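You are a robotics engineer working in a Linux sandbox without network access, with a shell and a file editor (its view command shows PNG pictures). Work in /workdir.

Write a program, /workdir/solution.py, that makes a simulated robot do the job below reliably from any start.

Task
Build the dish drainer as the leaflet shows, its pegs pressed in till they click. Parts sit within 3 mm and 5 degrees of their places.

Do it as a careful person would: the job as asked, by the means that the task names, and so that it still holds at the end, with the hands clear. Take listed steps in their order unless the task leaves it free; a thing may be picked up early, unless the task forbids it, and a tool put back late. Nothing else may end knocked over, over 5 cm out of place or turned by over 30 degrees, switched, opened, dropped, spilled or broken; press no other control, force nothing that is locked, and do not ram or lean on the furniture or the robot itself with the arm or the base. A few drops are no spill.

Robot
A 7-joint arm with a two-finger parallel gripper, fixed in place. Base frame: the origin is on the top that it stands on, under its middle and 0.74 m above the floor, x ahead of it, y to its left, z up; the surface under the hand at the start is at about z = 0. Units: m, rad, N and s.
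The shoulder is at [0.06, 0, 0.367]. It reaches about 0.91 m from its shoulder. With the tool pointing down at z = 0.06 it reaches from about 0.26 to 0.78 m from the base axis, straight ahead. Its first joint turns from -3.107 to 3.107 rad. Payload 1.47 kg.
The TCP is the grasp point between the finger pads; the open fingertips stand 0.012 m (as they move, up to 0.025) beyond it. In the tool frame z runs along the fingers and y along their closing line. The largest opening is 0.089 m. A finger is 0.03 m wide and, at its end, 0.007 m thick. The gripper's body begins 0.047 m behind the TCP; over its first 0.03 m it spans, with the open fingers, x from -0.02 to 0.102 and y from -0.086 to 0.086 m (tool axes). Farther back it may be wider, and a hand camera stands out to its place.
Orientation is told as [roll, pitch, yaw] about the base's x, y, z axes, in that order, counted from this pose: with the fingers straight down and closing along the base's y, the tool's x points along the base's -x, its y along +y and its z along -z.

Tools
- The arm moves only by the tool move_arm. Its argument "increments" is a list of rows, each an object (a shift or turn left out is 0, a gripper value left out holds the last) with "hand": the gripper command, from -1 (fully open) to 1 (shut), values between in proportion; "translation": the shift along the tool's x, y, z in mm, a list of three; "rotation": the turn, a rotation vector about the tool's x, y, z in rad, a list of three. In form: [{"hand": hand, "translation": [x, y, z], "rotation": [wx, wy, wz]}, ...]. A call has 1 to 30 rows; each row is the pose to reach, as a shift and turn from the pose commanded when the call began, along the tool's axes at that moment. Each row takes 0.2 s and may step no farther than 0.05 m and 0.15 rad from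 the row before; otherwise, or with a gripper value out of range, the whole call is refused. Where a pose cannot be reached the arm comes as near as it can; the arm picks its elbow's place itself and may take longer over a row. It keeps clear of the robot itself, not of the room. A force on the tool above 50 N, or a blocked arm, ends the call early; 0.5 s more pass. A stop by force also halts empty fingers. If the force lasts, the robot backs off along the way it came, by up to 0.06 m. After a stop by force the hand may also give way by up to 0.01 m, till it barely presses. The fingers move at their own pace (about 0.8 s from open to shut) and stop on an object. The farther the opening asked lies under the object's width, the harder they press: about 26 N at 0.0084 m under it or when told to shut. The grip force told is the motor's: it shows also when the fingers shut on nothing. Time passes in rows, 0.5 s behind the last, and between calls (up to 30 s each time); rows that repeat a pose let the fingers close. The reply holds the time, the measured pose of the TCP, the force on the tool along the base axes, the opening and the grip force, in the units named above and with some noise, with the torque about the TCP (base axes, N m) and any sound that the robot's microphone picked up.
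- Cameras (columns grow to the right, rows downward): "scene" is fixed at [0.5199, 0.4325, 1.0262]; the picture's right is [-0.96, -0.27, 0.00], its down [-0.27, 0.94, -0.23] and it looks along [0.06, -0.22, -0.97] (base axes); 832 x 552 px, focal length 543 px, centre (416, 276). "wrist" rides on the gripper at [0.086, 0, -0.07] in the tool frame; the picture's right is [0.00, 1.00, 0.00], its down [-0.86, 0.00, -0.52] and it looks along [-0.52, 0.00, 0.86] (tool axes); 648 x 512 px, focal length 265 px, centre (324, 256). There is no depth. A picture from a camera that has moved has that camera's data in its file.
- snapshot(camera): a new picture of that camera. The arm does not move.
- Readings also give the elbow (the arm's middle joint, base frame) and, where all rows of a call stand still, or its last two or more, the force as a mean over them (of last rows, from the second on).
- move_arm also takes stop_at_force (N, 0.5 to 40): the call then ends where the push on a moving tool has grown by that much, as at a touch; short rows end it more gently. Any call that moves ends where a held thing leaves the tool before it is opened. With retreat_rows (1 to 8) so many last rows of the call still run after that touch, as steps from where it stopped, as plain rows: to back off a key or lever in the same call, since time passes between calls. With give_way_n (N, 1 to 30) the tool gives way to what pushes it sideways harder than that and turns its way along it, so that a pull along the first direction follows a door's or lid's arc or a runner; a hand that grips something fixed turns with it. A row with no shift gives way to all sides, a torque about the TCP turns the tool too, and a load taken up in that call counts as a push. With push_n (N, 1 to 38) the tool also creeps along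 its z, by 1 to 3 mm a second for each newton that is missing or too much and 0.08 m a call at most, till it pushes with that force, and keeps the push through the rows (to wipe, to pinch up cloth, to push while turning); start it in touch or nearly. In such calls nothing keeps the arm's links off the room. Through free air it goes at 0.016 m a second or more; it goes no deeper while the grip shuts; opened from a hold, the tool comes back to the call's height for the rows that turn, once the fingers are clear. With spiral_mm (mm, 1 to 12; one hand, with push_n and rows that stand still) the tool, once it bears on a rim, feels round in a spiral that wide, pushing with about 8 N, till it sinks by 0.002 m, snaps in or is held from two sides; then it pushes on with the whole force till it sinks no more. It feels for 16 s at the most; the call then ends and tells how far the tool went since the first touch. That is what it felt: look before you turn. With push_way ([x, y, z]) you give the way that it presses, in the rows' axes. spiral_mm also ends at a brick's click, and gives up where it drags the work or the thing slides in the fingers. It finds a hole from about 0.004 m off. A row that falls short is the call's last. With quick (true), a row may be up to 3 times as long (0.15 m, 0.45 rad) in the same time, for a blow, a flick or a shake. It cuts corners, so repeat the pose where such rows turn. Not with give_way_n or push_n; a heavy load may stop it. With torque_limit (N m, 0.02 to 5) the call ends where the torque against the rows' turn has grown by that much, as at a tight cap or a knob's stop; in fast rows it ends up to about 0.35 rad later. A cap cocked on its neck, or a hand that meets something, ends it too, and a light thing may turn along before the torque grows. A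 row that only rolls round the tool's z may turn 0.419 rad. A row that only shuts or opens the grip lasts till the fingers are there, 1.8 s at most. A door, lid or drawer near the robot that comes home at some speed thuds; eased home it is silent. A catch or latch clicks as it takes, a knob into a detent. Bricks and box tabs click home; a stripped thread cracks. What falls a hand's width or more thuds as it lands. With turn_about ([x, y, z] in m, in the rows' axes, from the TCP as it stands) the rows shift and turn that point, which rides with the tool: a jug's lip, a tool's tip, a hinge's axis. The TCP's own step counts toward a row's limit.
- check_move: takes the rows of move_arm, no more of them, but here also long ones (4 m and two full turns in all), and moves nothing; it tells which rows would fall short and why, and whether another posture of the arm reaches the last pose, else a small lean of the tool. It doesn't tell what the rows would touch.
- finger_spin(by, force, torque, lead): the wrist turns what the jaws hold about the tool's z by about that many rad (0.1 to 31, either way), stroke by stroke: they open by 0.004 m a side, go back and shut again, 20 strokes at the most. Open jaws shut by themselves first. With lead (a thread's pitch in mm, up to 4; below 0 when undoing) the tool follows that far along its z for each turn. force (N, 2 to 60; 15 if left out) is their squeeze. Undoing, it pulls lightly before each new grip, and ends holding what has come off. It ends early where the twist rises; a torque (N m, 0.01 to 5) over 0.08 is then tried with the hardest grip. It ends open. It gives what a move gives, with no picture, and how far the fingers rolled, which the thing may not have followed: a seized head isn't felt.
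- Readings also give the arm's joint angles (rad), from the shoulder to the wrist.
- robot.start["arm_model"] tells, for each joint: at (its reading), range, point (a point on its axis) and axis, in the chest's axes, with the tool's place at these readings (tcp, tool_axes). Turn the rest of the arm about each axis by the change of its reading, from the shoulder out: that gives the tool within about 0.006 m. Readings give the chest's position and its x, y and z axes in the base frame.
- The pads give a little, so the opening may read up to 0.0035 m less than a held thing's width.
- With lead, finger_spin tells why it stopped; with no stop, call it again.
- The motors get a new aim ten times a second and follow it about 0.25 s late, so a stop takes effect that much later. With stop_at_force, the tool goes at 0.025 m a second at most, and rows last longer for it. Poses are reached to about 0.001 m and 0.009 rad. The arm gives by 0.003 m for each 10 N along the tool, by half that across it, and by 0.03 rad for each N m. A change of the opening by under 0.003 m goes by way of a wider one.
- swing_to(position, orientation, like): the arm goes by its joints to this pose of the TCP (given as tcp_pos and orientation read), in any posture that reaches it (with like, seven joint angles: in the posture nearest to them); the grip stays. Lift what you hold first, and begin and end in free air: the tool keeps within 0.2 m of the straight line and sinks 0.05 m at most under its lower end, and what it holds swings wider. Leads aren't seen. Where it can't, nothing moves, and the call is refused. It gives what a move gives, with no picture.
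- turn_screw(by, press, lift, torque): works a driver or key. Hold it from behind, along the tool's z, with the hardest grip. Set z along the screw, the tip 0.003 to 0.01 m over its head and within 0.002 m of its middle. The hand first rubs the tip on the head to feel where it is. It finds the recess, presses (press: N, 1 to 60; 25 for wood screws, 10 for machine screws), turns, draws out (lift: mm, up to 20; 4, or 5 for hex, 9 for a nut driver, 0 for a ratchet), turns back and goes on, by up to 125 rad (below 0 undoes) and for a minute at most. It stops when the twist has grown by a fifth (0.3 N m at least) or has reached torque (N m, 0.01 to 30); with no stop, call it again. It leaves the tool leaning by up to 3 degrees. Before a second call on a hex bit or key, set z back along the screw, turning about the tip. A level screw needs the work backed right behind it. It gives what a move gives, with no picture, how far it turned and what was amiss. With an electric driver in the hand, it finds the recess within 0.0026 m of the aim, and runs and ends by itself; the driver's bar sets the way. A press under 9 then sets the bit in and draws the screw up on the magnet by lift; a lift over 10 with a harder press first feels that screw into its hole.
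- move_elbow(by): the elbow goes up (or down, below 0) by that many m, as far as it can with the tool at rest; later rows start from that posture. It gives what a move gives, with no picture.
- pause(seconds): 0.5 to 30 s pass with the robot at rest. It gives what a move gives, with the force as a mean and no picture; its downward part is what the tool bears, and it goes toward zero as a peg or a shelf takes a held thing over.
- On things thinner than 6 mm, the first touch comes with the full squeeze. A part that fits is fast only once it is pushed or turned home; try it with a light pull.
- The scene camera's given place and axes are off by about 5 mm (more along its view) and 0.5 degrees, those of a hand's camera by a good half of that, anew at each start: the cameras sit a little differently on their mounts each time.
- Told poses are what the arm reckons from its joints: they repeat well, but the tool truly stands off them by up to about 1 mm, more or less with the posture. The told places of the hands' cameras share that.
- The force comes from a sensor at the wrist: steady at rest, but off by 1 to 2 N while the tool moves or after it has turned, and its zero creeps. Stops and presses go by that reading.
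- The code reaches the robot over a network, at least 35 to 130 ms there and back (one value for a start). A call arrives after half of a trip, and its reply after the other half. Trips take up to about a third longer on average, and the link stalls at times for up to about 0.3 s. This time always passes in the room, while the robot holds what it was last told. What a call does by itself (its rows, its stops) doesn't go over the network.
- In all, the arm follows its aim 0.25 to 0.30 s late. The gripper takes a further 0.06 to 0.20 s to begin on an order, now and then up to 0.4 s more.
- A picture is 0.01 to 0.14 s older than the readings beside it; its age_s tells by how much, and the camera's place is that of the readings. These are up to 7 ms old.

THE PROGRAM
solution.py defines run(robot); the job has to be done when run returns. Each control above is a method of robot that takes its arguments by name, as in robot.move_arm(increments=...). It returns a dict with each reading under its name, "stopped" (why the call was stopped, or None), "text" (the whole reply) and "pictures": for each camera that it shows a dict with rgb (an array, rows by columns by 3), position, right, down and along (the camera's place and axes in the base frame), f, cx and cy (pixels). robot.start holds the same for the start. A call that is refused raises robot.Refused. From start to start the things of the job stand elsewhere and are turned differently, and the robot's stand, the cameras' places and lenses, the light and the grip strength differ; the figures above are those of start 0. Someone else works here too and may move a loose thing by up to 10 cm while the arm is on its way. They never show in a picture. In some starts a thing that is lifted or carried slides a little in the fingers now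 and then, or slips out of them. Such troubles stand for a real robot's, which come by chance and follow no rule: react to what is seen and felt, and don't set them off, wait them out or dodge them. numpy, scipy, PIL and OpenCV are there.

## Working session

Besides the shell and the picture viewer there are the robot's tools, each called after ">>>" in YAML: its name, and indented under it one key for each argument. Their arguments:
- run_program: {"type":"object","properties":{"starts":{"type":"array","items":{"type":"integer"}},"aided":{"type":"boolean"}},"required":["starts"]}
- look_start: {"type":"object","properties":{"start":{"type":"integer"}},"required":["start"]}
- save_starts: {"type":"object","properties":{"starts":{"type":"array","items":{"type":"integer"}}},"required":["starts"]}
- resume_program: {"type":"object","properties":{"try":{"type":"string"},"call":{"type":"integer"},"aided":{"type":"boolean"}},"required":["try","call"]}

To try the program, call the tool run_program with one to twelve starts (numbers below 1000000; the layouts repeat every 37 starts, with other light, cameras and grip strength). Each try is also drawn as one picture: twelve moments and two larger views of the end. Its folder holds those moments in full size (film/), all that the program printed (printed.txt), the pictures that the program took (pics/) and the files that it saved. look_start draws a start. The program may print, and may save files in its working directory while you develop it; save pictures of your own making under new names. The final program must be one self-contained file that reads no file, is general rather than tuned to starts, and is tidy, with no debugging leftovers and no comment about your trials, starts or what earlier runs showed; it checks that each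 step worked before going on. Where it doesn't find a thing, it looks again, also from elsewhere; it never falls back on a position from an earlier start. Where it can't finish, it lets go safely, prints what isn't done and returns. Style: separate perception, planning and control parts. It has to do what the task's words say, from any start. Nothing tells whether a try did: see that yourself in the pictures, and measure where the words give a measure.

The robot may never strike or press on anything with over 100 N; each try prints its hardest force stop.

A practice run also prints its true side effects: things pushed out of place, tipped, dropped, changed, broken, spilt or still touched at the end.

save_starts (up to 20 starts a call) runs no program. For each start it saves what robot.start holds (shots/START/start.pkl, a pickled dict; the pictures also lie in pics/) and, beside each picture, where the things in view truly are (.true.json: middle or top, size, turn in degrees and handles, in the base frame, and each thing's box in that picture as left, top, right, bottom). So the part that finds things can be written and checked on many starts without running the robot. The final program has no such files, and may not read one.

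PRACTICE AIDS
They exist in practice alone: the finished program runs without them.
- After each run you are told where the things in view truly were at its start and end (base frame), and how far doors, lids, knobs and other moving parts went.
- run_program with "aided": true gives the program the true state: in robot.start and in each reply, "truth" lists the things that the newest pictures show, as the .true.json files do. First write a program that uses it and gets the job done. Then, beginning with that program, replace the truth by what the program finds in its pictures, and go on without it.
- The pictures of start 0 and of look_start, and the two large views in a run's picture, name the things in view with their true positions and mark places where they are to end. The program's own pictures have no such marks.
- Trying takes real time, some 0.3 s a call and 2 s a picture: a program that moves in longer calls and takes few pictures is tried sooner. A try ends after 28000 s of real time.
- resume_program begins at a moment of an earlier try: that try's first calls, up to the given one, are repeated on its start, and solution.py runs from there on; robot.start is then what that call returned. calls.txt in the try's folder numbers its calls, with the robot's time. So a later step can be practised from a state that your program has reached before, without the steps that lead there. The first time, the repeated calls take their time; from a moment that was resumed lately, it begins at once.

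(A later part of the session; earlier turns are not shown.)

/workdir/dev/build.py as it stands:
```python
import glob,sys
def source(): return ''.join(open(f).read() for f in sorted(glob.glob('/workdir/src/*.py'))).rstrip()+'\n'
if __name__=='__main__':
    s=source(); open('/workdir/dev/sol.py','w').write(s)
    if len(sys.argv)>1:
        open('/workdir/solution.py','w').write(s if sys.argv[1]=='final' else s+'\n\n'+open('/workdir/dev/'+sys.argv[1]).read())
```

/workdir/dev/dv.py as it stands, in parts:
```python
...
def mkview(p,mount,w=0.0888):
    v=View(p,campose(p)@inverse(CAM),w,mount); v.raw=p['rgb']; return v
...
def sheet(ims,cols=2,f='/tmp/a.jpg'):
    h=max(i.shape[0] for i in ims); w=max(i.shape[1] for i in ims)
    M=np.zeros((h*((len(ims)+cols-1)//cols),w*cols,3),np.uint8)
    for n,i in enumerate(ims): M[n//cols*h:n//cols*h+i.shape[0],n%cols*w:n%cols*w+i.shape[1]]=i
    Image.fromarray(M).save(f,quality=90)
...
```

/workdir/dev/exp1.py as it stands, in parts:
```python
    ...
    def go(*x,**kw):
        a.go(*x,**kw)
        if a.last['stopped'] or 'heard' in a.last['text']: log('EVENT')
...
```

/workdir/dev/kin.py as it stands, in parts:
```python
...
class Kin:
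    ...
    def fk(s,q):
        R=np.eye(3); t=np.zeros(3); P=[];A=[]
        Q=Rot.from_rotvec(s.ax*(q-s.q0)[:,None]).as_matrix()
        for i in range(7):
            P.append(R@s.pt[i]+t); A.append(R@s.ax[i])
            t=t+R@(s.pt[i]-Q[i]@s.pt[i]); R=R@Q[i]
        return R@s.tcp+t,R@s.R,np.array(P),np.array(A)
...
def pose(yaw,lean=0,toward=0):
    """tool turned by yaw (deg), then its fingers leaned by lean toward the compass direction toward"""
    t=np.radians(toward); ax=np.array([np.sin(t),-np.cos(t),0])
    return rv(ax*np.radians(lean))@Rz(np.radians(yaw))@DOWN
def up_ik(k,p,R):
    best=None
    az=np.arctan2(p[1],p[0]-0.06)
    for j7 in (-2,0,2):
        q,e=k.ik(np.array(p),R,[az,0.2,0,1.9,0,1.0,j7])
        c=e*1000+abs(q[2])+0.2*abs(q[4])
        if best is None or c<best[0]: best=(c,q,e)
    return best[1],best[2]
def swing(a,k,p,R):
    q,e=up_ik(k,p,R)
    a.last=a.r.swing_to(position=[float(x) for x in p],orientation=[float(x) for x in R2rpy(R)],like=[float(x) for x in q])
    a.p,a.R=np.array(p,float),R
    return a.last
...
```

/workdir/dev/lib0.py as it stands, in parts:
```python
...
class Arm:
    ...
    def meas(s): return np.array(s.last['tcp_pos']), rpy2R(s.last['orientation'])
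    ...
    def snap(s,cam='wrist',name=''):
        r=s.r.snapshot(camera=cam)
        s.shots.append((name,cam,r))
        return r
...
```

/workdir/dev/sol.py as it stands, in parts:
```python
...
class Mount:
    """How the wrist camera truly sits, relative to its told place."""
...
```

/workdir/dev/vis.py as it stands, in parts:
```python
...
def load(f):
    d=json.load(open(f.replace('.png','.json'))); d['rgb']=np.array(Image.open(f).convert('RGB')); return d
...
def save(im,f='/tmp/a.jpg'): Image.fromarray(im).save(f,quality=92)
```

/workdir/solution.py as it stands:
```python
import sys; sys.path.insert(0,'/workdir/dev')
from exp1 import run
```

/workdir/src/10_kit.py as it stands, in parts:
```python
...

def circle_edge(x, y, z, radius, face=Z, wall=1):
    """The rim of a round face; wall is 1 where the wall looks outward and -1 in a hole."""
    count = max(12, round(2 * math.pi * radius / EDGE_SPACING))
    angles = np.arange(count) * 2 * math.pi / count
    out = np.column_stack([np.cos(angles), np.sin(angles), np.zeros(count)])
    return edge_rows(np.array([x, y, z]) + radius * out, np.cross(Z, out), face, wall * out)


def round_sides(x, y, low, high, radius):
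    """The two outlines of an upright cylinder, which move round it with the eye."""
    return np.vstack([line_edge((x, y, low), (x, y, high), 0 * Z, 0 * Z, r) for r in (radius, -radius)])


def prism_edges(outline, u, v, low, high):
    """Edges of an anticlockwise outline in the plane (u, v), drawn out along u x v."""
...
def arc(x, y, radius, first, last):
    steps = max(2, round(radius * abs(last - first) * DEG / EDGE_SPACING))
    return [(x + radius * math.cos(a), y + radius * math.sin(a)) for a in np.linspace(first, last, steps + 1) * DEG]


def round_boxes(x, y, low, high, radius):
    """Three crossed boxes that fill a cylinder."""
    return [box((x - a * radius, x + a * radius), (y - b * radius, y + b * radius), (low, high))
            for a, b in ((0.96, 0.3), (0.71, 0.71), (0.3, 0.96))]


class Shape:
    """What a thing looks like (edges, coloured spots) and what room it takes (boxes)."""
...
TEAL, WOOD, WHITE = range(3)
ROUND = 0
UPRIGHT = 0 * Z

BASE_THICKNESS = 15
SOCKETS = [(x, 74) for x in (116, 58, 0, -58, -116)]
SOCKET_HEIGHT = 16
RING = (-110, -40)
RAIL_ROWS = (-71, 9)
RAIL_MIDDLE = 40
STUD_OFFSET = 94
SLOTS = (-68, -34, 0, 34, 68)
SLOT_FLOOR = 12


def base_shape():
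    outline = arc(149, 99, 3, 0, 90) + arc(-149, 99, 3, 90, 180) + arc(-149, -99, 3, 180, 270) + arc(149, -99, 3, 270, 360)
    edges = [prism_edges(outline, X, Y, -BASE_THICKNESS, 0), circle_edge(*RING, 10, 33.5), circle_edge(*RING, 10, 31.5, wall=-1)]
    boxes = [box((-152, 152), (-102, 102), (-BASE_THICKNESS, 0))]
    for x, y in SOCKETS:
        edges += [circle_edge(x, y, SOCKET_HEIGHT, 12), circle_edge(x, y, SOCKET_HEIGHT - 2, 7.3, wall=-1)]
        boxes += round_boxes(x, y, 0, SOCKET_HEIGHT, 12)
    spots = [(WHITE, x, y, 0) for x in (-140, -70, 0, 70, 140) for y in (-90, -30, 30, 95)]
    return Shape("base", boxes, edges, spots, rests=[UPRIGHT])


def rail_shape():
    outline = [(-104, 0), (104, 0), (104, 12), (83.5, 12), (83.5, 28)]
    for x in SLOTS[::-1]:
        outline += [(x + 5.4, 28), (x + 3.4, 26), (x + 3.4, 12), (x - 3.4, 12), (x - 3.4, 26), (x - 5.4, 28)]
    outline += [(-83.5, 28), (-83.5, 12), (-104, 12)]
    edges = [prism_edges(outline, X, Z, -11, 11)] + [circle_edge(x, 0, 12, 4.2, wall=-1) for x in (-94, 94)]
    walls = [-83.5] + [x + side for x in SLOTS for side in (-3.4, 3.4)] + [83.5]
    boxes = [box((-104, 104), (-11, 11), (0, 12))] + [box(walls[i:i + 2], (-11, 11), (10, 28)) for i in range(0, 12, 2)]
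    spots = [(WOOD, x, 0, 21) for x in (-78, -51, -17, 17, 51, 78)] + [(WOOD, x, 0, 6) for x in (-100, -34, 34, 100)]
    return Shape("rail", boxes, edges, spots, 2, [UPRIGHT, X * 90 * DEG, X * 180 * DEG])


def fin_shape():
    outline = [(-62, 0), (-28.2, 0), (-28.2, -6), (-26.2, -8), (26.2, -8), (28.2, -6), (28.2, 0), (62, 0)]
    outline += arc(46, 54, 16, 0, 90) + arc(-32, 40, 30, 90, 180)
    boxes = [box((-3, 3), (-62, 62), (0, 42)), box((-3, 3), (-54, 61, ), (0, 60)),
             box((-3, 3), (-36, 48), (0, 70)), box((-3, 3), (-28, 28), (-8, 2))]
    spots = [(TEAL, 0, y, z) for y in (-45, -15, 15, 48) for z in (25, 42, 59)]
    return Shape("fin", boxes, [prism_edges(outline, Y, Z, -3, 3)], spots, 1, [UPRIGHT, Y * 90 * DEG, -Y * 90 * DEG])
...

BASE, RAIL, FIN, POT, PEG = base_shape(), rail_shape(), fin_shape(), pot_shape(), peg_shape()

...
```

View /tmp/a.jpg

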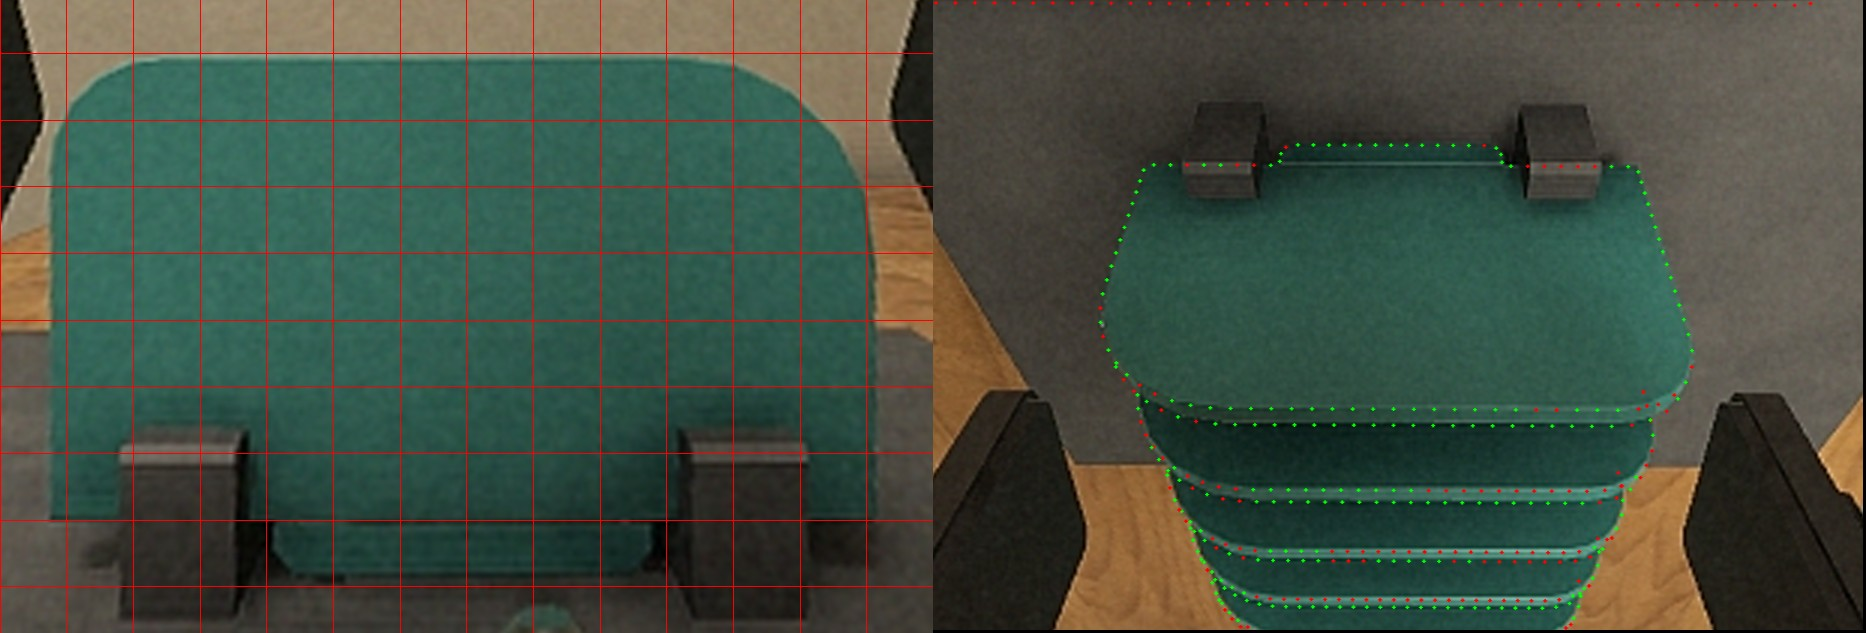

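```bash
cd /workdir/src; python3 - <<'E'
s=open('10_kit.py').read()
a=s.index('BASE_THICKNESS = 15'); b=s.index('BASE, RAIL, FIN')
s=s[:a]+'''BASE_THICKNESS = 15
SOCKETS = [(x, 74) for x in (116, 58, 0, -58, -116)]
SOCKET_HEIGHT = 16
RING = (-110, -40)
RAIL_ROWS = (-71, 9)
RAIL_MIDDLE = 40
STUD_OFFSET = 92
SLOTS = (-68, -34, 0, 34, 68)
SLOT_FLOOR = 12


def base_shape():
    outline = [point for quarter, (x, y) in enumerate(((1, 1), (-1, 1), (-1, -1), (1, -1)))
               for point in arc(148.6 * x, 98.7 * y, 3, 90 * quarter, 90 * quarter + 90)]
    edges = [prism_edges(outline, X, Y, -BASE_THICKNESS, -1.2), circle_edge(*RING, 10, 33.9), circle_edge(*RING, 8, 29.6)]
    boxes = [box((-152, 152), (-102, 102), (-BASE_THICKNESS, -0.6))]
    for x, y in SOCKETS:
        edges += [circle_edge(x, y, SOCKET_HEIGHT, 11.9), circle_edge(x, y, SOCKET_HEIGHT - 1.3, 7.3)]
        boxes += round_boxes(x, y, -2, SOCKET_HEIGHT - 1.3, 12)
    spots = [(WHITE, x, y, 0) for x in (-140, -70, 0, 70, 140) for y in (-90, -30, 30, 95)]
    return Shape("base", boxes, edges, spots, rests=[UPRIGHT])


def rail_shape():
    outline = [(-104, 0), (104, 0), (104, 12), (82.8, 12), (82.8, 28)]
    for x in SLOTS[::-1]:
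        outline += [(x + 5, 28), (x + 3.2, 26.2), (x + 3.2, 12), (x - 3.2, 12), (x - 3.2, 26.2), (x - 5, 28)]
    outline += [(-82.8, 28), (-82.8, 12), (-104, 12)]
    edges = [prism_edges(outline, X, Z, -11, 11)]
    edges += [circle_edge(x, 0, z, 4.4, face) for x in (-STUD_OFFSET, STUD_OFFSET) for z, face in ((12, Z), (0, -Z))]
    walls = [-82.8] + [x + side for x in SLOTS for side in (-3.4, 3.4)] + [82.8]
    boxes = [box((-104, 104), (-11, 11), (0, 12))] + [box(walls[i:i + 2], (-11, 11), (10, 28)) for i in range(0, 12, 2)]
    spots = [(WOOD, x, 0, 21) for x in (-77, -51, -17, 17, 51, 77)] + [(WOOD, x, 0, 6) for x in (-100, -34, 34, 100)]
    return Shape("rail", boxes, edges, spots, 2, [UPRIGHT, X * 90 * DEG, X * 180 * DEG])


def fin_shape():
    outline = [(-62, 0), (-28.3, 0), (-28.3, -5), (-25.3, -8), (25.3, -8), (28.3, -5), (28.3, 0), (62, 0)]
    outline += arc(46, 53.5, 16, 0, 90) + arc(-32, 39.5, 30, 90, 180)
    boxes = [box((-3, 3), span, heights) for span, heights in
             (((-62, 62), (0, 44)), ((-54, 60), (0, 60)), ((-37, 49), (0, 69.5)), ((-28, 28), (-8, 2)))]
    spots = [(TEAL, 0, y, z) for y in (-45, -15, 15, 48) for z in (25, 42, 59)]
    return Shape("fin", boxes, [prism_edges(outline, Y, Z, -2.9, 2.9)], spots, 1, [UPRIGHT, Y * 90 * DEG, -Y * 90 * DEG])


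def pot_shape():
    edges = [circle_edge(0, 0, 95, 29, wall=1), circle_edge(0, 0, 95, 26), circle_edge(0, 0, 0, 29, -Z, wall=1),
             round_sides(0, 0, 0, 95, 29.1)]
    spots = [(TEAL, x, y, z) for x, y in ((18, 0), (0, 18), (-18, 0), (0, -18)) for z in (18, 48, 78)]
    return Shape("pot", round_boxes(0, 0, 0, 95, 29), edges, spots, ROUND, [UPRIGHT, X * 90 * DEG])


def peg_shape():
    edges = [round_sides(0, 0, 2, 75, 6.9), round_sides(0, 0, 75, 88, 7.8), circle_edge(0, 0, 92, 3.9, wall=1),
             circle_edge(0, 0, 88, 7.8, wall=1), circle_edge(0, 0, 75, 7.8, -Z, wall=1), circle_edge(0, 0, 1, 6.5, -Z, wall=1)]
    spots = [(TEAL, 0, 0, z) for z in (81, 84, 87)] + [(WOOD, 0, 0, z) for z in (25, 40, 55)]
    boxes = round_boxes(0, 0, 0, 75, 7) + round_boxes(0, 0, 75, 90, 7.8)
    return Shape("peg", boxes, edges, spots, ROUND, [UPRIGHT, X * 90 * DEG])


'''+s[b:]
s=s.replace('''def circle_edge(x, y, z, radius, face=Z, wall=1):
    """The rim of a round face; wall is 1 where the wall looks outward and -1 in a hole."""''','''def circle_edge(x, y, z, radius, face=Z, wall=0):
    """A circle on a face; with wall it also shows from the side, as the rim of a cylinder."""''').replace("face, wall * out)","face, out if wall else face)").replace("wall=0","wall=False").replace("wall=1","wall=True")
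open('10_kit.py','w').write(s)
E
grep -h -A4 "^tcp_pos: \[0.8" /workdir/runs/006_start0/printed.txt | head; cd /workdir/dev; ./py - <<'E'
from kin import *
import pickle
s=pickle.load(open('/workdir/shots/0/start.pkl','rb')); k=Kin(s)
print(np.c_[k.lo,k.hi].T)
for p,l,t in (((0.734,0.145,0.092),0,0),((0.768,0.145,0.092),0,0),((0.8,0.145,0.098),8,0),((0.831,0.145,0.098),17,0),((0.863,0.145,0.096),26,0),((0.863,0.145,0.096),30,0),((0.272,0.064,0.088),0,0),((0.272,0.064,0.039),0,0),((0.272,0.0,0.039),10,180),((0.33,0.,0.039),0,0),((0.198,0,0.088),28,180),((0.198,0.13,0.092),15,180)):
    q,e=up_ik(k,p,pose(90 if p[0]>0.2 else 180,l,t)); P=k.fk(q)[2]
    print(p,l,np.round(q,2),round(e,4),np.round(P[3],3),np.round(P[4],3),np.round(P[5],3),np.round(P[6],3))
E
```

```text
tcp_pos: [0.8293, 0.1463, 0.0993]
orientation: [-0.287, -0.002, 1.572]
ft_force: [-2.7, -0.1, 1.5]
mean force: [-1.41, -0.05, 0.88]
wrist_torque: [-0.03, 0.27, -0.03]
[[-3.05433 -2.02458 -3.05433 -0.05236 -3.05433 -1.65806 -3.05433]
 [ 3.05433  2.05949  3.05433  3.15905  3.05433  3.10669  3.05433]]
(0.734, 0.145, 0.092) 0 [ 0.2   1.08  0.03  1.06 -0.03  1.    1.79] 0.0 [0.338 0.057 0.459] [0.66  0.128 0.339] [0.66  0.128 0.339] [0.734 0.145 0.242]
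(0.768, 0.145, 0.092) 0 [ 0.19  1.36  0.03  0.54 -0.03  1.24  1.78] 0.0 [0.352 0.059 0.377] [0.694 0.129 0.339] [0.694 0.129 0.339] [0.768 0.145 0.242]
(0.8, 0.145, 0.098) 8 [ 0.19  1.35  0.02  0.59 -0.06  1.07  1.79] 0.0 [0.352 0.059 0.381] [0.692 0.128 0.332] [0.692 0.128 0.332] [0.779 0.145 0.246]
(0.831, 0.145, 0.098) 17 [ 0.2   1.33  0.01  0.66 -0.09  0.85  1.82] 0.0 [0.352 0.058 0.384] [0.688 0.127 0.313] [0.688 0.127 0.313] [0.787 0.145 0.241]
(0.863, 0.145, 0.096) 26 [ 0.2   1.42 -0.01  0.58 -0.12  0.7   1.85] 0.0 [0.352 0.058 0.358] [0.689 0.124 0.286] [0.689 0.124 0.286] [0.797 0.145 0.231]
(0.863, 0.145, 0.096) 30 [ 0.2   1.32 -0.03  0.8  -0.15  0.51  1.89] 0.0 [0.351 0.059 0.388] [0.677 0.121 0.274] [0.677 0.121 0.274] [0.788 0.145 0.226]
(0.272, 0.064, 0.088) 0 [ 0.3  -0.1  -0.    3.11 -0.    0.13  1.87] 0.0 [0.082 0.006 0.664] [0.199 0.042 0.335] [0.199 0.042 0.335] [0.272 0.064 0.238]
(0.272, 0.064, 0.039) 0 [ 0.29  0.26  0.    3.05  0.   -0.17  1.86] 0.0 [0.181 0.037 0.636] [0.199 0.042 0.286] [0.199 0.042 0.286] [0.272 0.064 0.189]
(0.272, 0.0, 0.039) 10 [ 0.    0.23 -0.    2.96  0.01  0.13  1.57] 0.0 [0.177 0.    0.641] [0.24  0.    0.295] [0.24  0.    0.295] [ 0.298 -0.     0.187]
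(0.33, 0.0, 0.039) 0 [-0.    0.3  -0.    2.9  -0.02 -0.06  1.58] 0.0 [ 0.196 -0.     0.632] [ 0.254 -0.001  0.286] [ 0.254 -0.001  0.286] [ 0.33  -0.     0.189]
(0.198, 0, 0.088) 28 [ 0.   -0.03  0.    2.97  0.    0.69  0.  ] 0.0 [0.102 0.    0.662] [0.247 0.    0.342] [0.247 0.    0.342] [0.268 0.    0.22 ]
(0.198, 0.13, 0.092) 15 [ 0.76 -0.13 -0.1   3.04  0.34  0.46  0.35] 0.0 [0.074 0.006 0.664] [0.193 0.104 0.349] [0.193 0.104 0.349] [0.237 0.13  0.237]
```

```bash
cd /workdir; cat > dev/exp2.py <<'E'
import sys,os,builtins
sys.path.insert(0,'/workdir/dev')
from kin import *
def run(robot):
    a=Arm(robot); k=Kin(robot.start)
    by=[t for t in robot.start['truth'] if t['name']=='drainer base']
    out=open('log.txt','w')
    a.go([a.p[0],a.p[1],0.38]); swing(a,k,[0.58,0.05,0.34],pose(180))
    def shot(p,yaw,lean=0,tw=0):
        a.go(p,pose(yaw,lean,tw)); m1=a.meas(); r=a.snap(); r['width']=a.last['width']; r['tcp']=a.last['tcp_pos']; r['q']=a.last['joint angles']
        a.last=robot.pause(seconds=0.5); m2=a.meas()
        print(np.round((m1[0]-a.p)*1000,1),np.round((m2[0]-a.p)*1000,1),np.round(Rot.from_matrix(m1[1]@a.R.T).as_rotvec(),3),np.round(Rot.from_matrix(m2[1]@a.R.T).as_rotvec(),3),r['q'],file=out)
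        return r
    r=shot([0.58,0.05,0.30],180)
    by=[t for t in r['truth'] if t['name']=='drainer base'][0]['centre'][1]
    shot([0.53,by,0.19],180); shot([0.53,by,0.19],270); a.go(a.p,pose(180)); shot([0.53,by,0.19],90)
    shot([0.71,by+0.03,0.19],90)
    shot([0.34,by+0.06,0.22],90); shot([0.34,by+0.06,0.22],180); shot([0.34,by+0.06,0.22],270)
    a.save()
E
echo "import sys; sys.path.insert(0,'/workdir/dev')
from exp2 import run" > solution.py
```

```text
(no output)
```

>>> run_program:
  starts: [2,7,15,20,24,27,28,43]
  aided: true

```text
start 2: the program ran to its end; ended at 36 s after 27 calls; force stops 0; side effects: none; picture: runs/008_start2/film.png
truly, at the start (base frame, m): slotted rail middle [0.33, -0.02, 0.022], turned -90.0 degrees; slotted rail middle [0.494, 0.187, 0.014], turned 177.0 degrees; plate fin middle [0.87, -0.005, 0.048], turned -180.0 degrees; plate fin middle [0.836, -0.005, 0.048], turned -180.0 degrees; plate fin middle [0.802, -0.005, 0.048], turned -180.0 degrees; plate fin middle [0.768, -0.005, 0.048], turned -180.0 degrees; plate fin middle [0.734, -0.005, 0.048], turned -180.0 degrees; cutlery pot middle [0.269, -0.094, 0.056], turned 66.0 degrees; cup peg middle [0.43, 0.132, 0.054], turned -180.0 degrees; cup peg middle [0.372, 0.132, 0.054], turned -180.0 degrees; cup peg middle [0.314, 0.132, 0.054], turned -180.0 degrees; cup peg middle [0.256, 0.132, 0.054], turned -180.0 degrees; cup peg middle [0.198, 0.132, 0.054], turned -180.0 degrees; drainer base middle [0.53, -0.02, 0.024], turned -180.0 degrees; grey work board middle [0.53, 0.015, 0.016], turned -180.0 degrees
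truly, at the end (base frame, m): slotted rail middle [0.33, -0.02, 0.022], turned -90.0 degrees; slotted rail middle [0.494, 0.187, 0.014], turned 177.0 degrees; plate fin middle [0.87, -0.005, 0.048], turned -180.0 degrees; plate fin middle [0.836, -0.005, 0.048], turned -180.0 degrees; plate fin middle [0.802, -0.005, 0.048], turned -180.0 degrees; plate fin middle [0.768, -0.005, 0.048], turned -180.0 degrees; plate fin middle [0.734, -0.005, 0.048], turned -180.0 degrees; cutlery pot middle [0.269, -0.094, 0.056], turned 66.0 degrees; cup peg middle [0.43, 0.132, 0.054], turned -180.0 degrees; cup peg middle [0.372, 0.132, 0.054], turned -180.0 degrees; cup peg middle [0.314, 0.132, 0.054], turned -180.0 degrees; cup peg middle [0.256, 0.132, 0.054], turned -180.0 degrees; cup peg middle [0.198, 0.132, 0.054], turned -180.0 degrees; drainer base middle [0.53, -0.02, 0.024], turned -180.0 degrees; grey work board middle [0.53, 0.015, 0.016], turned -180.0 degrees; dish drainer leaflet middle [0.514, -0.286, 0.133], turned 175.0 degrees

start 7: the program ran to its end; ended at 36 s after 27 calls; force stops 0; side effects: none; picture: runs/008_start7/film.png
truly, at the start (base frame, m): slotted rail middle [0.33, 0.03, 0.022], turned -90.0 degrees; slotted rail middle [0.282, -0.03, 0.022], turned -91.0 degrees; plate fin middle [0.87, 0.045, 0.048], turned 180.0 degrees; plate fin middle [0.836, 0.045, 0.048], turned 180.0 degrees; plate fin middle [0.802, 0.045, 0.048], turned 180.0 degrees; plate fin middle [0.768, 0.045, 0.048], turned 180.0 degrees; plate fin middle [0.734, 0.045, 0.048], turned 180.0 degrees; cutlery pot middle [0.22, -0.105, 0.053], turned -2.0 degrees; cup peg middle [0.43, 0.182, 0.054], turned 180.0 degrees; cup peg middle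 [0.372, 0.182, 0.054], turned 180.0 degrees; cup peg middle [0.314, 0.182, 0.054], turned 180.0 degrees; cup peg middle [0.256, 0.182, 0.054], turned 180.0 degrees; cup peg middle [0.198, 0.182, 0.054], turned 180.0 degrees; drainer base middle [0.53, 0.03, 0.024], turned 180.0 degrees; grey work board middle [0.53, 0.065, 0.016], turned 180.0 degrees; dish drainer leaflet middle [0.531, -0.272, 0.133], turned 177.0 degrees
truly, at the end (base frame, m): slotted rail middle [0.33, 0.03, 0.022], turned -90.0 degrees; slotted rail middle [0.282, -0.03, 0.022], turned -91.0 degrees; plate fin middle [0.87, 0.045, 0.048], turned 180.0 degrees; plate fin middle [0.836, 0.045, 0.048], turned 180.0 degrees; plate fin middle [0.802, 0.045, 0.048], turned 180.0 degrees; plate fin middle [0.768, 0.045, 0.048], turned 180.0 degrees; plate fin middle [0.734, 0.045, 0.048], turned 180.0 degrees; cutlery pot middle [0.22, -0.105, 0.053], turned -2.0 degrees; cup peg middle [0.43, 0.182, 0.054], turned 180.0 degrees; cup peg middle [0.372, 0.182, 0.054], turned 180.0 degrees; cup peg middle [0.314, 0.182, 0.054], turned 180.0 degrees; cup peg middle [0.256, 0.182, 0.054], turned 180.0 degrees; cup peg middle [0.198, 0.182, 0.054], turned 180.0 degrees; drainer base middle [0.53, 0.03, 0.024], turned 180.0 degrees; grey work board middle [0.53, 0.065, 0.016], turned 180.0 degrees; dish drainer leaflet middle [0.531, -0.272, 0.133], turned 177.0 degrees

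start 15: the program ran to its end; ended at 35 s after 27 calls; force stops 0; side effects: none; picture: runs/008_start15/film.png
truly, at the start (base frame, m): slotted rail middle [0.496, 0.306, 0.014], turned 171.0 degrees; slotted rail middle [0.272, 0.08, 0.022], turned -90.0 degrees; plate fin middle [0.87, 0.095, 0.048], turned -180.0 degrees; plate fin middle [0.836, 0.095, 0.048], turned -180.0 degrees; plate fin middle [0.802, 0.095, 0.048], turned -180.0 degrees; plate fin middle [0.768, 0.095, 0.048], turned -180.0 degrees; plate fin middle [0.734, 0.095, 0.048], turned -180.0 degrees; cutlery pot middle [0.198, 0.055, 0.056], turned -180.0 degrees; cup peg middle [0.43, 0.232, 0.054], turned -180.0 degrees; cup peg middle [0.372, 0.232, 0.054], turned -180.0 degrees; cup peg middle [0.314, 0.232, 0.054], turned -180.0 degrees; cup peg middle [0.256, 0.232, 0.054], turned -180.0 degrees; cup peg middle [0.198, 0.232, 0.054], turned -180.0 degrees; dish drainer leaflet middle [0.53, -0.24, 0.133], turned 180.0 degrees; drainer base middle [0.53, 0.08, 0.024], turned -180.0 degrees; grey work board middle [0.53, 0.115, 0.016], turned -180.0 degrees
truly, at the end (base frame, m): slotted rail middle [0.496, 0.306, 0.014], turned 171.0 degrees; slotted rail middle [0.272, 0.08, 0.022], turned -90.0 degrees; plate fin middle [0.87, 0.095, 0.048], turned -180.0 degrees; plate fin middle [0.836, 0.095, 0.048], turned -180.0 degrees; plate fin middle [0.802, 0.095, 0.048], turned -180.0 degrees; plate fin middle [0.768, 0.095, 0.048], turned -180.0 degrees; plate fin middle [0.734, 0.095, 0.048], turned -180.0 degrees; cutlery pot middle [0.198, 0.055, 0.056], turned -180.0 degrees; cup peg middle [0.43, 0.232, 0.054], turned -180.0 degrees; cup peg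 middle [0.372, 0.232, 0.054], turned -180.0 degrees; cup peg middle [0.314, 0.232, 0.054], turned -180.0 degrees; cup peg middle [0.256, 0.232, 0.054], turned -180.0 degrees; cup peg middle [0.198, 0.232, 0.054], turned -180.0 degrees; drainer base middle [0.53, 0.08, 0.024], turned -180.0 degrees; grey work board middle [0.53, 0.115, 0.016], turned -180.0 degrees; dish drainer leaflet middle [0.53, -0.24, 0.133], turned 180.0 degrees

start 20: the program ran to its end; ended at 35 s after 27 calls; force stops 0; side effects: none; picture: runs/008_start20/film.png
truly, at the start (base frame, m): slotted rail middle [0.396, 0.254, 0.011], turned 175.0 degrees; slotted rail middle [0.272, 0.03, 0.022], turned -90.0 degrees; plate fin middle [0.87, 0.045, 0.048], turned -180.0 degrees; plate fin middle [0.836, 0.045, 0.048], turned -180.0 degrees; plate fin middle [0.802, 0.045, 0.048], turned -180.0 degrees; plate fin middle [0.768, 0.045, 0.048], turned -180.0 degrees; plate fin middle [0.734, 0.045, 0.048], turned -180.0 degrees; cutlery pot middle [0.198, 0.005, 0.056], turned -180.0 degrees; cup peg middle [0.43, 0.182, 0.054], turned -180.0 degrees; cup peg middle [0.372, 0.182, 0.054], turned -180.0 degrees; cup peg middle [0.314, 0.182, 0.054], turned -180.0 degrees; cup peg middle [0.256, 0.182, 0.054], turned -180.0 degrees; cup peg middle [0.198, 0.182, 0.054], turned -180.0 degrees; grey work board middle [0.53, 0.065, 0.016], turned -180.0 degrees; drainer base middle [0.53, 0.03, 0.024], turned -180.0 degrees
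truly, at the end (base frame, m): slotted rail middle [0.396, 0.254, 0.011], turned 175.0 degrees; slotted rail middle [0.272, 0.03, 0.022], turned -90.0 degrees; plate fin middle [0.87, 0.045, 0.048], turned -180.0 degrees; plate fin middle [0.836, 0.045, 0.048], turned -180.0 degrees; plate fin middle [0.802, 0.045, 0.048], turned -180.0 degrees; plate fin middle [0.768, 0.045, 0.048], turned -180.0 degrees; plate fin middle [0.734, 0.045, 0.048], turned -180.0 degrees; cutlery pot middle [0.198, 0.005, 0.056], turned -180.0 degrees; cup peg middle [0.43, 0.182, 0.054], turned -180.0 degrees; cup peg middle [0.372, 0.182, 0.054], turned -180.0 degrees; cup peg middle [0.314, 0.182, 0.054], turned -180.0 degrees; cup peg middle [0.256, 0.182, 0.054], turned -180.0 degrees; cup peg middle [0.198, 0.182, 0.054], turned -180.0 degrees; drainer base middle [0.53, 0.03, 0.024], turned -180.0 degrees; grey work board middle [0.53, 0.065, 0.016], turned -180.0 degrees; dish drainer leaflet middle [0.625, -0.228, 0.133], turned -173.0 degrees

start 24: the program ran to its end; ended at 35 s after 27 calls; force stops 0; side effects: none; picture: runs/008_start24/film.png
truly, at the start (base frame, m): slotted rail middle [0.343, -0.084, 0.022], turned 89.0 degrees; slotted rail middle [0.272, -0.02, 0.022], turned -90.0 degrees; plate fin middle [0.87, -0.005, 0.048], turned -180.0 degrees; plate fin middle [0.836, -0.005, 0.048], turned -180.0 degrees; plate fin middle [0.802, -0.005, 0.048], turned -180.0 degrees; plate fin middle [0.768, -0.005, 0.048], turned -180.0 degrees; plate fin middle [0.734, -0.005, 0.048], turned -180.0 degrees; cutlery pot middle [0.225, 0.197, 0.052], turned -87.0 degrees; cup peg middle [0.43, 0.132, 0.054], turned -180.0 degrees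; cup peg middle [0.372, 0.132, 0.054], turned -180.0 degrees; cup peg middle [0.314, 0.132, 0.054], turned -180.0 degrees; cup peg middle [0.256, 0.132, 0.054], turned -180.0 degrees; cup peg middle [0.198, 0.132, 0.054], turned -180.0 degrees; grey work board middle [0.53, 0.015, 0.016], turned -180.0 degrees; drainer base middle [0.53, -0.02, 0.024], turned -180.0 degrees
truly, at the end (base frame, m): slotted rail middle [0.343, -0.084, 0.022], turned 89.0 degrees; slotted rail middle [0.272, -0.02, 0.022], turned -90.0 degrees; plate fin middle [0.87, -0.005, 0.048], turned -180.0 degrees; plate fin middle [0.836, -0.005, 0.048], turned -180.0 degrees; plate fin middle [0.802, -0.005, 0.048], turned -180.0 degrees; plate fin middle [0.768, -0.005, 0.048], turned -180.0 degrees; plate fin middle [0.734, -0.005, 0.048], turned -180.0 degrees; cutlery pot middle [0.225, 0.197, 0.052], turned -87.0 degrees; cup peg middle [0.43, 0.132, 0.054], turned -180.0 degrees; cup peg middle [0.372, 0.132, 0.054], turned -180.0 degrees; cup peg middle [0.314, 0.132, 0.054], turned -180.0 degrees; cup peg middle [0.256, 0.132, 0.054], turned -180.0 degrees; cup peg middle [0.198, 0.132, 0.054], turned -180.0 degrees; drainer base middle [0.53, -0.02, 0.024], turned -180.0 degrees; grey work board middle [0.53, 0.015, 0.016], turned -180.0 degrees; dish drainer leaflet middle [0.431, -0.34, 0.133], turned -174.0 degrees

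start 27: the program ran to its end; ended at 36 s after 27 calls; force stops 0; side effects: none; picture: runs/008_start27/film.png
truly, at the start (base frame, m): slotted rail middle [0.33, 0.08, 0.022], turned -90.0 degrees; slotted rail middle [0.255, 0.078, 0.022], turned -90.0 degrees; plate fin middle [0.87, 0.095, 0.048], turned -180.0 degrees; plate fin middle [0.836, 0.095, 0.048], turned -180.0 degrees; plate fin middle [0.802, 0.095, 0.048], turned -180.0 degrees; plate fin middle [0.768, 0.095, 0.048], turned -180.0 degrees; plate fin middle [0.734, 0.095, 0.048], turned -180.0 degrees; cutlery pot middle [0.198, 0.055, 0.056], turned -180.0 degrees; cup peg middle [0.43, 0.232, 0.054], turned -180.0 degrees; cup peg middle [0.372, 0.232, 0.054], turned -180.0 degrees; cup peg middle [0.314, 0.232, 0.054], turned -180.0 degrees; cup peg middle [0.256, 0.232, 0.054], turned -180.0 degrees; cup peg middle [0.198, 0.232, 0.054], turned -180.0 degrees; dish drainer leaflet middle [0.43, -0.23, 0.133], turned -169.0 degrees; drainer base middle [0.53, 0.08, 0.024], turned -180.0 degrees; grey work board middle [0.53, 0.115, 0.016], turned -180.0 degrees
truly, at the end (base frame, m): slotted rail middle [0.33, 0.08, 0.022], turned -90.0 degrees; slotted rail middle [0.255, 0.078, 0.022], turned -90.0 degrees; plate fin middle [0.87, 0.095, 0.048], turned -180.0 degrees; plate fin middle [0.836, 0.095, 0.048], turned -180.0 degrees; plate fin middle [0.802, 0.095, 0.048], turned -180.0 degrees; plate fin middle [0.768, 0.095, 0.048], turned -180.0 degrees; plate fin middle [0.734, 0.095, 0.048], turned -180.0 degrees; cutlery pot middle [0.198, 0.055, 0.056], turned -180.0 degrees; cup peg middle [0.43, 0.232, 0.054], turned -180.0 degrees; cup peg middle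 [0.372, 0.232, 0.054], turned -180.0 degrees; cup peg middle [0.314, 0.232, 0.054], turned -180.0 degrees; cup peg middle [0.256, 0.232, 0.054], turned -180.0 degrees; cup peg middle [0.198, 0.232, 0.054], turned -180.0 degrees; drainer base middle [0.53, 0.08, 0.024], turned -180.0 degrees; grey work board middle [0.53, 0.115, 0.016], turned -180.0 degrees; dish drainer leaflet middle [0.43, -0.23, 0.133], turned -169.0 degrees

start 28: the program ran to its end; ended at 37 s after 27 calls; force stops 0; side effects: none; picture: runs/008_start28/film.png
truly, at the start (base frame, m): slotted rail middle [0.33, 0.08, 0.022], turned -90.0 degrees; slotted rail middle [0.274, -0.036, 0.022], turned 84.0 degrees; plate fin middle [0.87, 0.095, 0.048], turned -180.0 degrees; plate fin middle [0.836, 0.095, 0.048], turned -180.0 degrees; plate fin middle [0.802, 0.095, 0.048], turned -180.0 degrees; plate fin middle [0.768, 0.095, 0.048], turned -180.0 degrees; plate fin middle [0.734, 0.095, 0.048], turned -180.0 degrees; cutlery pot middle [0.266, 0.165, 0.056], turned -24.0 degrees; cup peg middle [0.43, 0.232, 0.054], turned -180.0 degrees; cup peg middle [0.372, 0.232, 0.054], turned -180.0 degrees; cup peg middle [0.314, 0.232, 0.054], turned -180.0 degrees; cup peg middle [0.256, 0.232, 0.054], turned -180.0 degrees; cup peg middle [0.198, 0.232, 0.054], turned -180.0 degrees; dish drainer leaflet middle [0.578, -0.204, 0.133], turned -170.0 degrees; drainer base middle [0.53, 0.08, 0.024], turned -180.0 degrees; grey work board middle [0.53, 0.115, 0.016], turned -180.0 degrees
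truly, at the end (base frame, m): slotted rail middle [0.33, 0.08, 0.022], turned -90.0 degrees; slotted rail middle [0.274, -0.036, 0.022], turned 84.0 degrees; plate fin middle [0.87, 0.095, 0.048], turned -180.0 degrees; plate fin middle [0.836, 0.095, 0.048], turned -180.0 degrees; plate fin middle [0.802, 0.095, 0.048], turned -180.0 degrees; plate fin middle [0.768, 0.095, 0.048], turned -180.0 degrees; plate fin middle [0.734, 0.095, 0.048], turned -180.0 degrees; cutlery pot middle [0.266, 0.165, 0.056], turned -24.0 degrees; cup peg middle [0.43, 0.232, 0.054], turned -180.0 degrees; cup peg middle [0.372, 0.232, 0.054], turned -180.0 degrees; cup peg middle [0.314, 0.232, 0.054], turned -180.0 degrees; cup peg middle [0.256, 0.232, 0.054], turned -180.0 degrees; cup peg middle [0.198, 0.232, 0.054], turned -180.0 degrees; drainer base middle [0.53, 0.08, 0.024], turned -180.0 degrees; grey work board middle [0.53, 0.115, 0.016], turned -180.0 degrees; dish drainer leaflet middle [0.578, -0.204, 0.133], turned -170.0 degrees

start 43: the program ran to its end; ended at 35 s after 27 calls; force stops 0; side effects: none; picture: runs/008_start43/film.png
truly, at the start (base frame, m): slotted rail middle [0.33, 0.08, 0.022], turned -90.0 degrees; slotted rail middle [0.278, -0.021, 0.022], turned -87.0 degrees; plate fin middle [0.87, 0.095, 0.048], turned -180.0 degrees; plate fin middle [0.836, 0.095, 0.048], turned -180.0 degrees; plate fin middle [0.802, 0.095, 0.048], turned -180.0 degrees; plate fin middle [0.768, 0.095, 0.048], turned -180.0 degrees; plate fin middle [0.734, 0.095, 0.048], turned -180.0 degrees; cutlery pot middle [0.198, 0.055, 0.056], turned -180.0 degrees; cup peg middle [0.43, 0.232, 0.054], turned -180.0 degrees; cup peg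 middle [0.372, 0.232, 0.054], turned -180.0 degrees; cup peg middle [0.314, 0.232, 0.054], turned -180.0 degrees; cup peg middle [0.256, 0.232, 0.054], turned -180.0 degrees; cup peg middle [0.198, 0.232, 0.054], turned -180.0 degrees; drainer base middle [0.53, 0.08, 0.024], turned -180.0 degrees; grey work board middle [0.53, 0.115, 0.016], turned -180.0 degrees
truly, at the end (base frame, m): slotted rail middle [0.33, 0.08, 0.022], turned -90.0 degrees; slotted rail middle [0.278, -0.021, 0.022], turned -87.0 degrees; plate fin middle [0.87, 0.095, 0.048], turned -180.0 degrees; plate fin middle [0.836, 0.095, 0.048], turned -180.0 degrees; plate fin middle [0.802, 0.095, 0.048], turned -180.0 degrees; plate fin middle [0.768, 0.095, 0.048], turned -180.0 degrees; plate fin middle [0.734, 0.095, 0.048], turned -180.0 degrees; cutlery pot middle [0.198, 0.055, 0.056], turned -180.0 degrees; cup peg middle [0.43, 0.232, 0.054], turned -180.0 degrees; cup peg middle [0.372, 0.232, 0.054], turned -180.0 degrees; cup peg middle [0.314, 0.232, 0.054], turned -180.0 degrees; cup peg middle [0.256, 0.232, 0.054], turned -180.0 degrees; cup peg middle [0.198, 0.232, 0.054], turned -180.0 degrees; drainer base middle [0.53, 0.08, 0.024], turned -180.0 degrees; grey work board middle [0.53, 0.115, 0.016], turned -180.0 degrees; dish drainer leaflet middle [0.611, -0.171, 0.133], turned 178.0 degrees
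```

```bash
cd /workdir; cat runs/008_start2/log.txt; cat >> dev/dv.py <<'E'
def survey(s,run='008'):
    S=pickle.load(open(f'/workdir/runs/{run}_start{s}/shots.pkl','rb')); m=Mount()
    V=[mkview(x[2]['pictures']['wrist'],m) for x in S]
    T={}
    for x in S:
        for t in x[2]['truth']: T[(t['name'],tuple(t['centre']))]=t
    return V,m,list(T.values())
E
cat > /tmp/t3.py <<'E'
from dv import *
ims=[]
for s,idx in ((2,(0,3,6)),(7,(0,5,7)),(20,(2,4,5)),(24,(1,5,6))):
    V,m,T=survey(s); ims+=[V[i].raw for i in idx]
sheet(ims,3)
E
dev/py /tmp/t3.py
```

```text
[0.6 0.  1.2] [-0.1 -0.3 -0.1] [ 0.    -0.002  0.002] [ 0.    -0.002  0.002] [0.122, 0.197, -0.028, 1.874, 0.005, 1.068, 0.089]
[-0.5 -0.2  0.5] [-0.5  0.   0.3] [ 0.    -0.002  0.002] [ 0.    -0.002  0.002] [0.035, 0.201, -0.079, 2.224, 0.024, 0.717, -0.063]
[-0.3  0.1  0.1] [-0.4  0.   0. ] [ 0.002 -0.004  0.006] [ 0.002 -0.004  0.004] [-0.133, 0.201, 0.091, 2.224, -0.026, 0.716, -1.6]
[ 0.  -0.1 -0.2] [ 0.2  0.1 -0.1] [-0.    -0.002 -0.003] [ 0.    -0.002  0.   ] [0.192, 0.209, -0.237, 2.22, 0.075, 0.719, 1.477]
[0.2 0.1 0.1] [-0.1  0.2  0. ] [ 0.     0.002 -0.002] [ 0.    -0.002  0.   ] [0.143, 0.77, -0.185, 1.337, 0.148, 1.051, 1.508]
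[-0.1 -0.3 -0.3] [-0.1 -0.4 -0.3] [-0.001 -0.005  0.   ] [-0.    -0.002 -0.001] [0.274, -0.503, -0.143, 2.84, -0.099, 0.798, 1.789]
[-0.3 -0.2 -0.1] [-0.3 -0.2  0.1] [0.    0.    0.004] [ 0.  0. -0.] [0.559, -0.539, -0.449, 2.827, -0.305, 0.833, 0.374]
[-0.2 -0.1  0.1] [-0.2 -0.1  0. ] [ 0.    -0.002  0.002] [-0.002  0.    -0.002] [0.859, -0.651, -0.761, 2.81, -0.557, 0.915, -1.0]
```

View /tmp/a.jpg

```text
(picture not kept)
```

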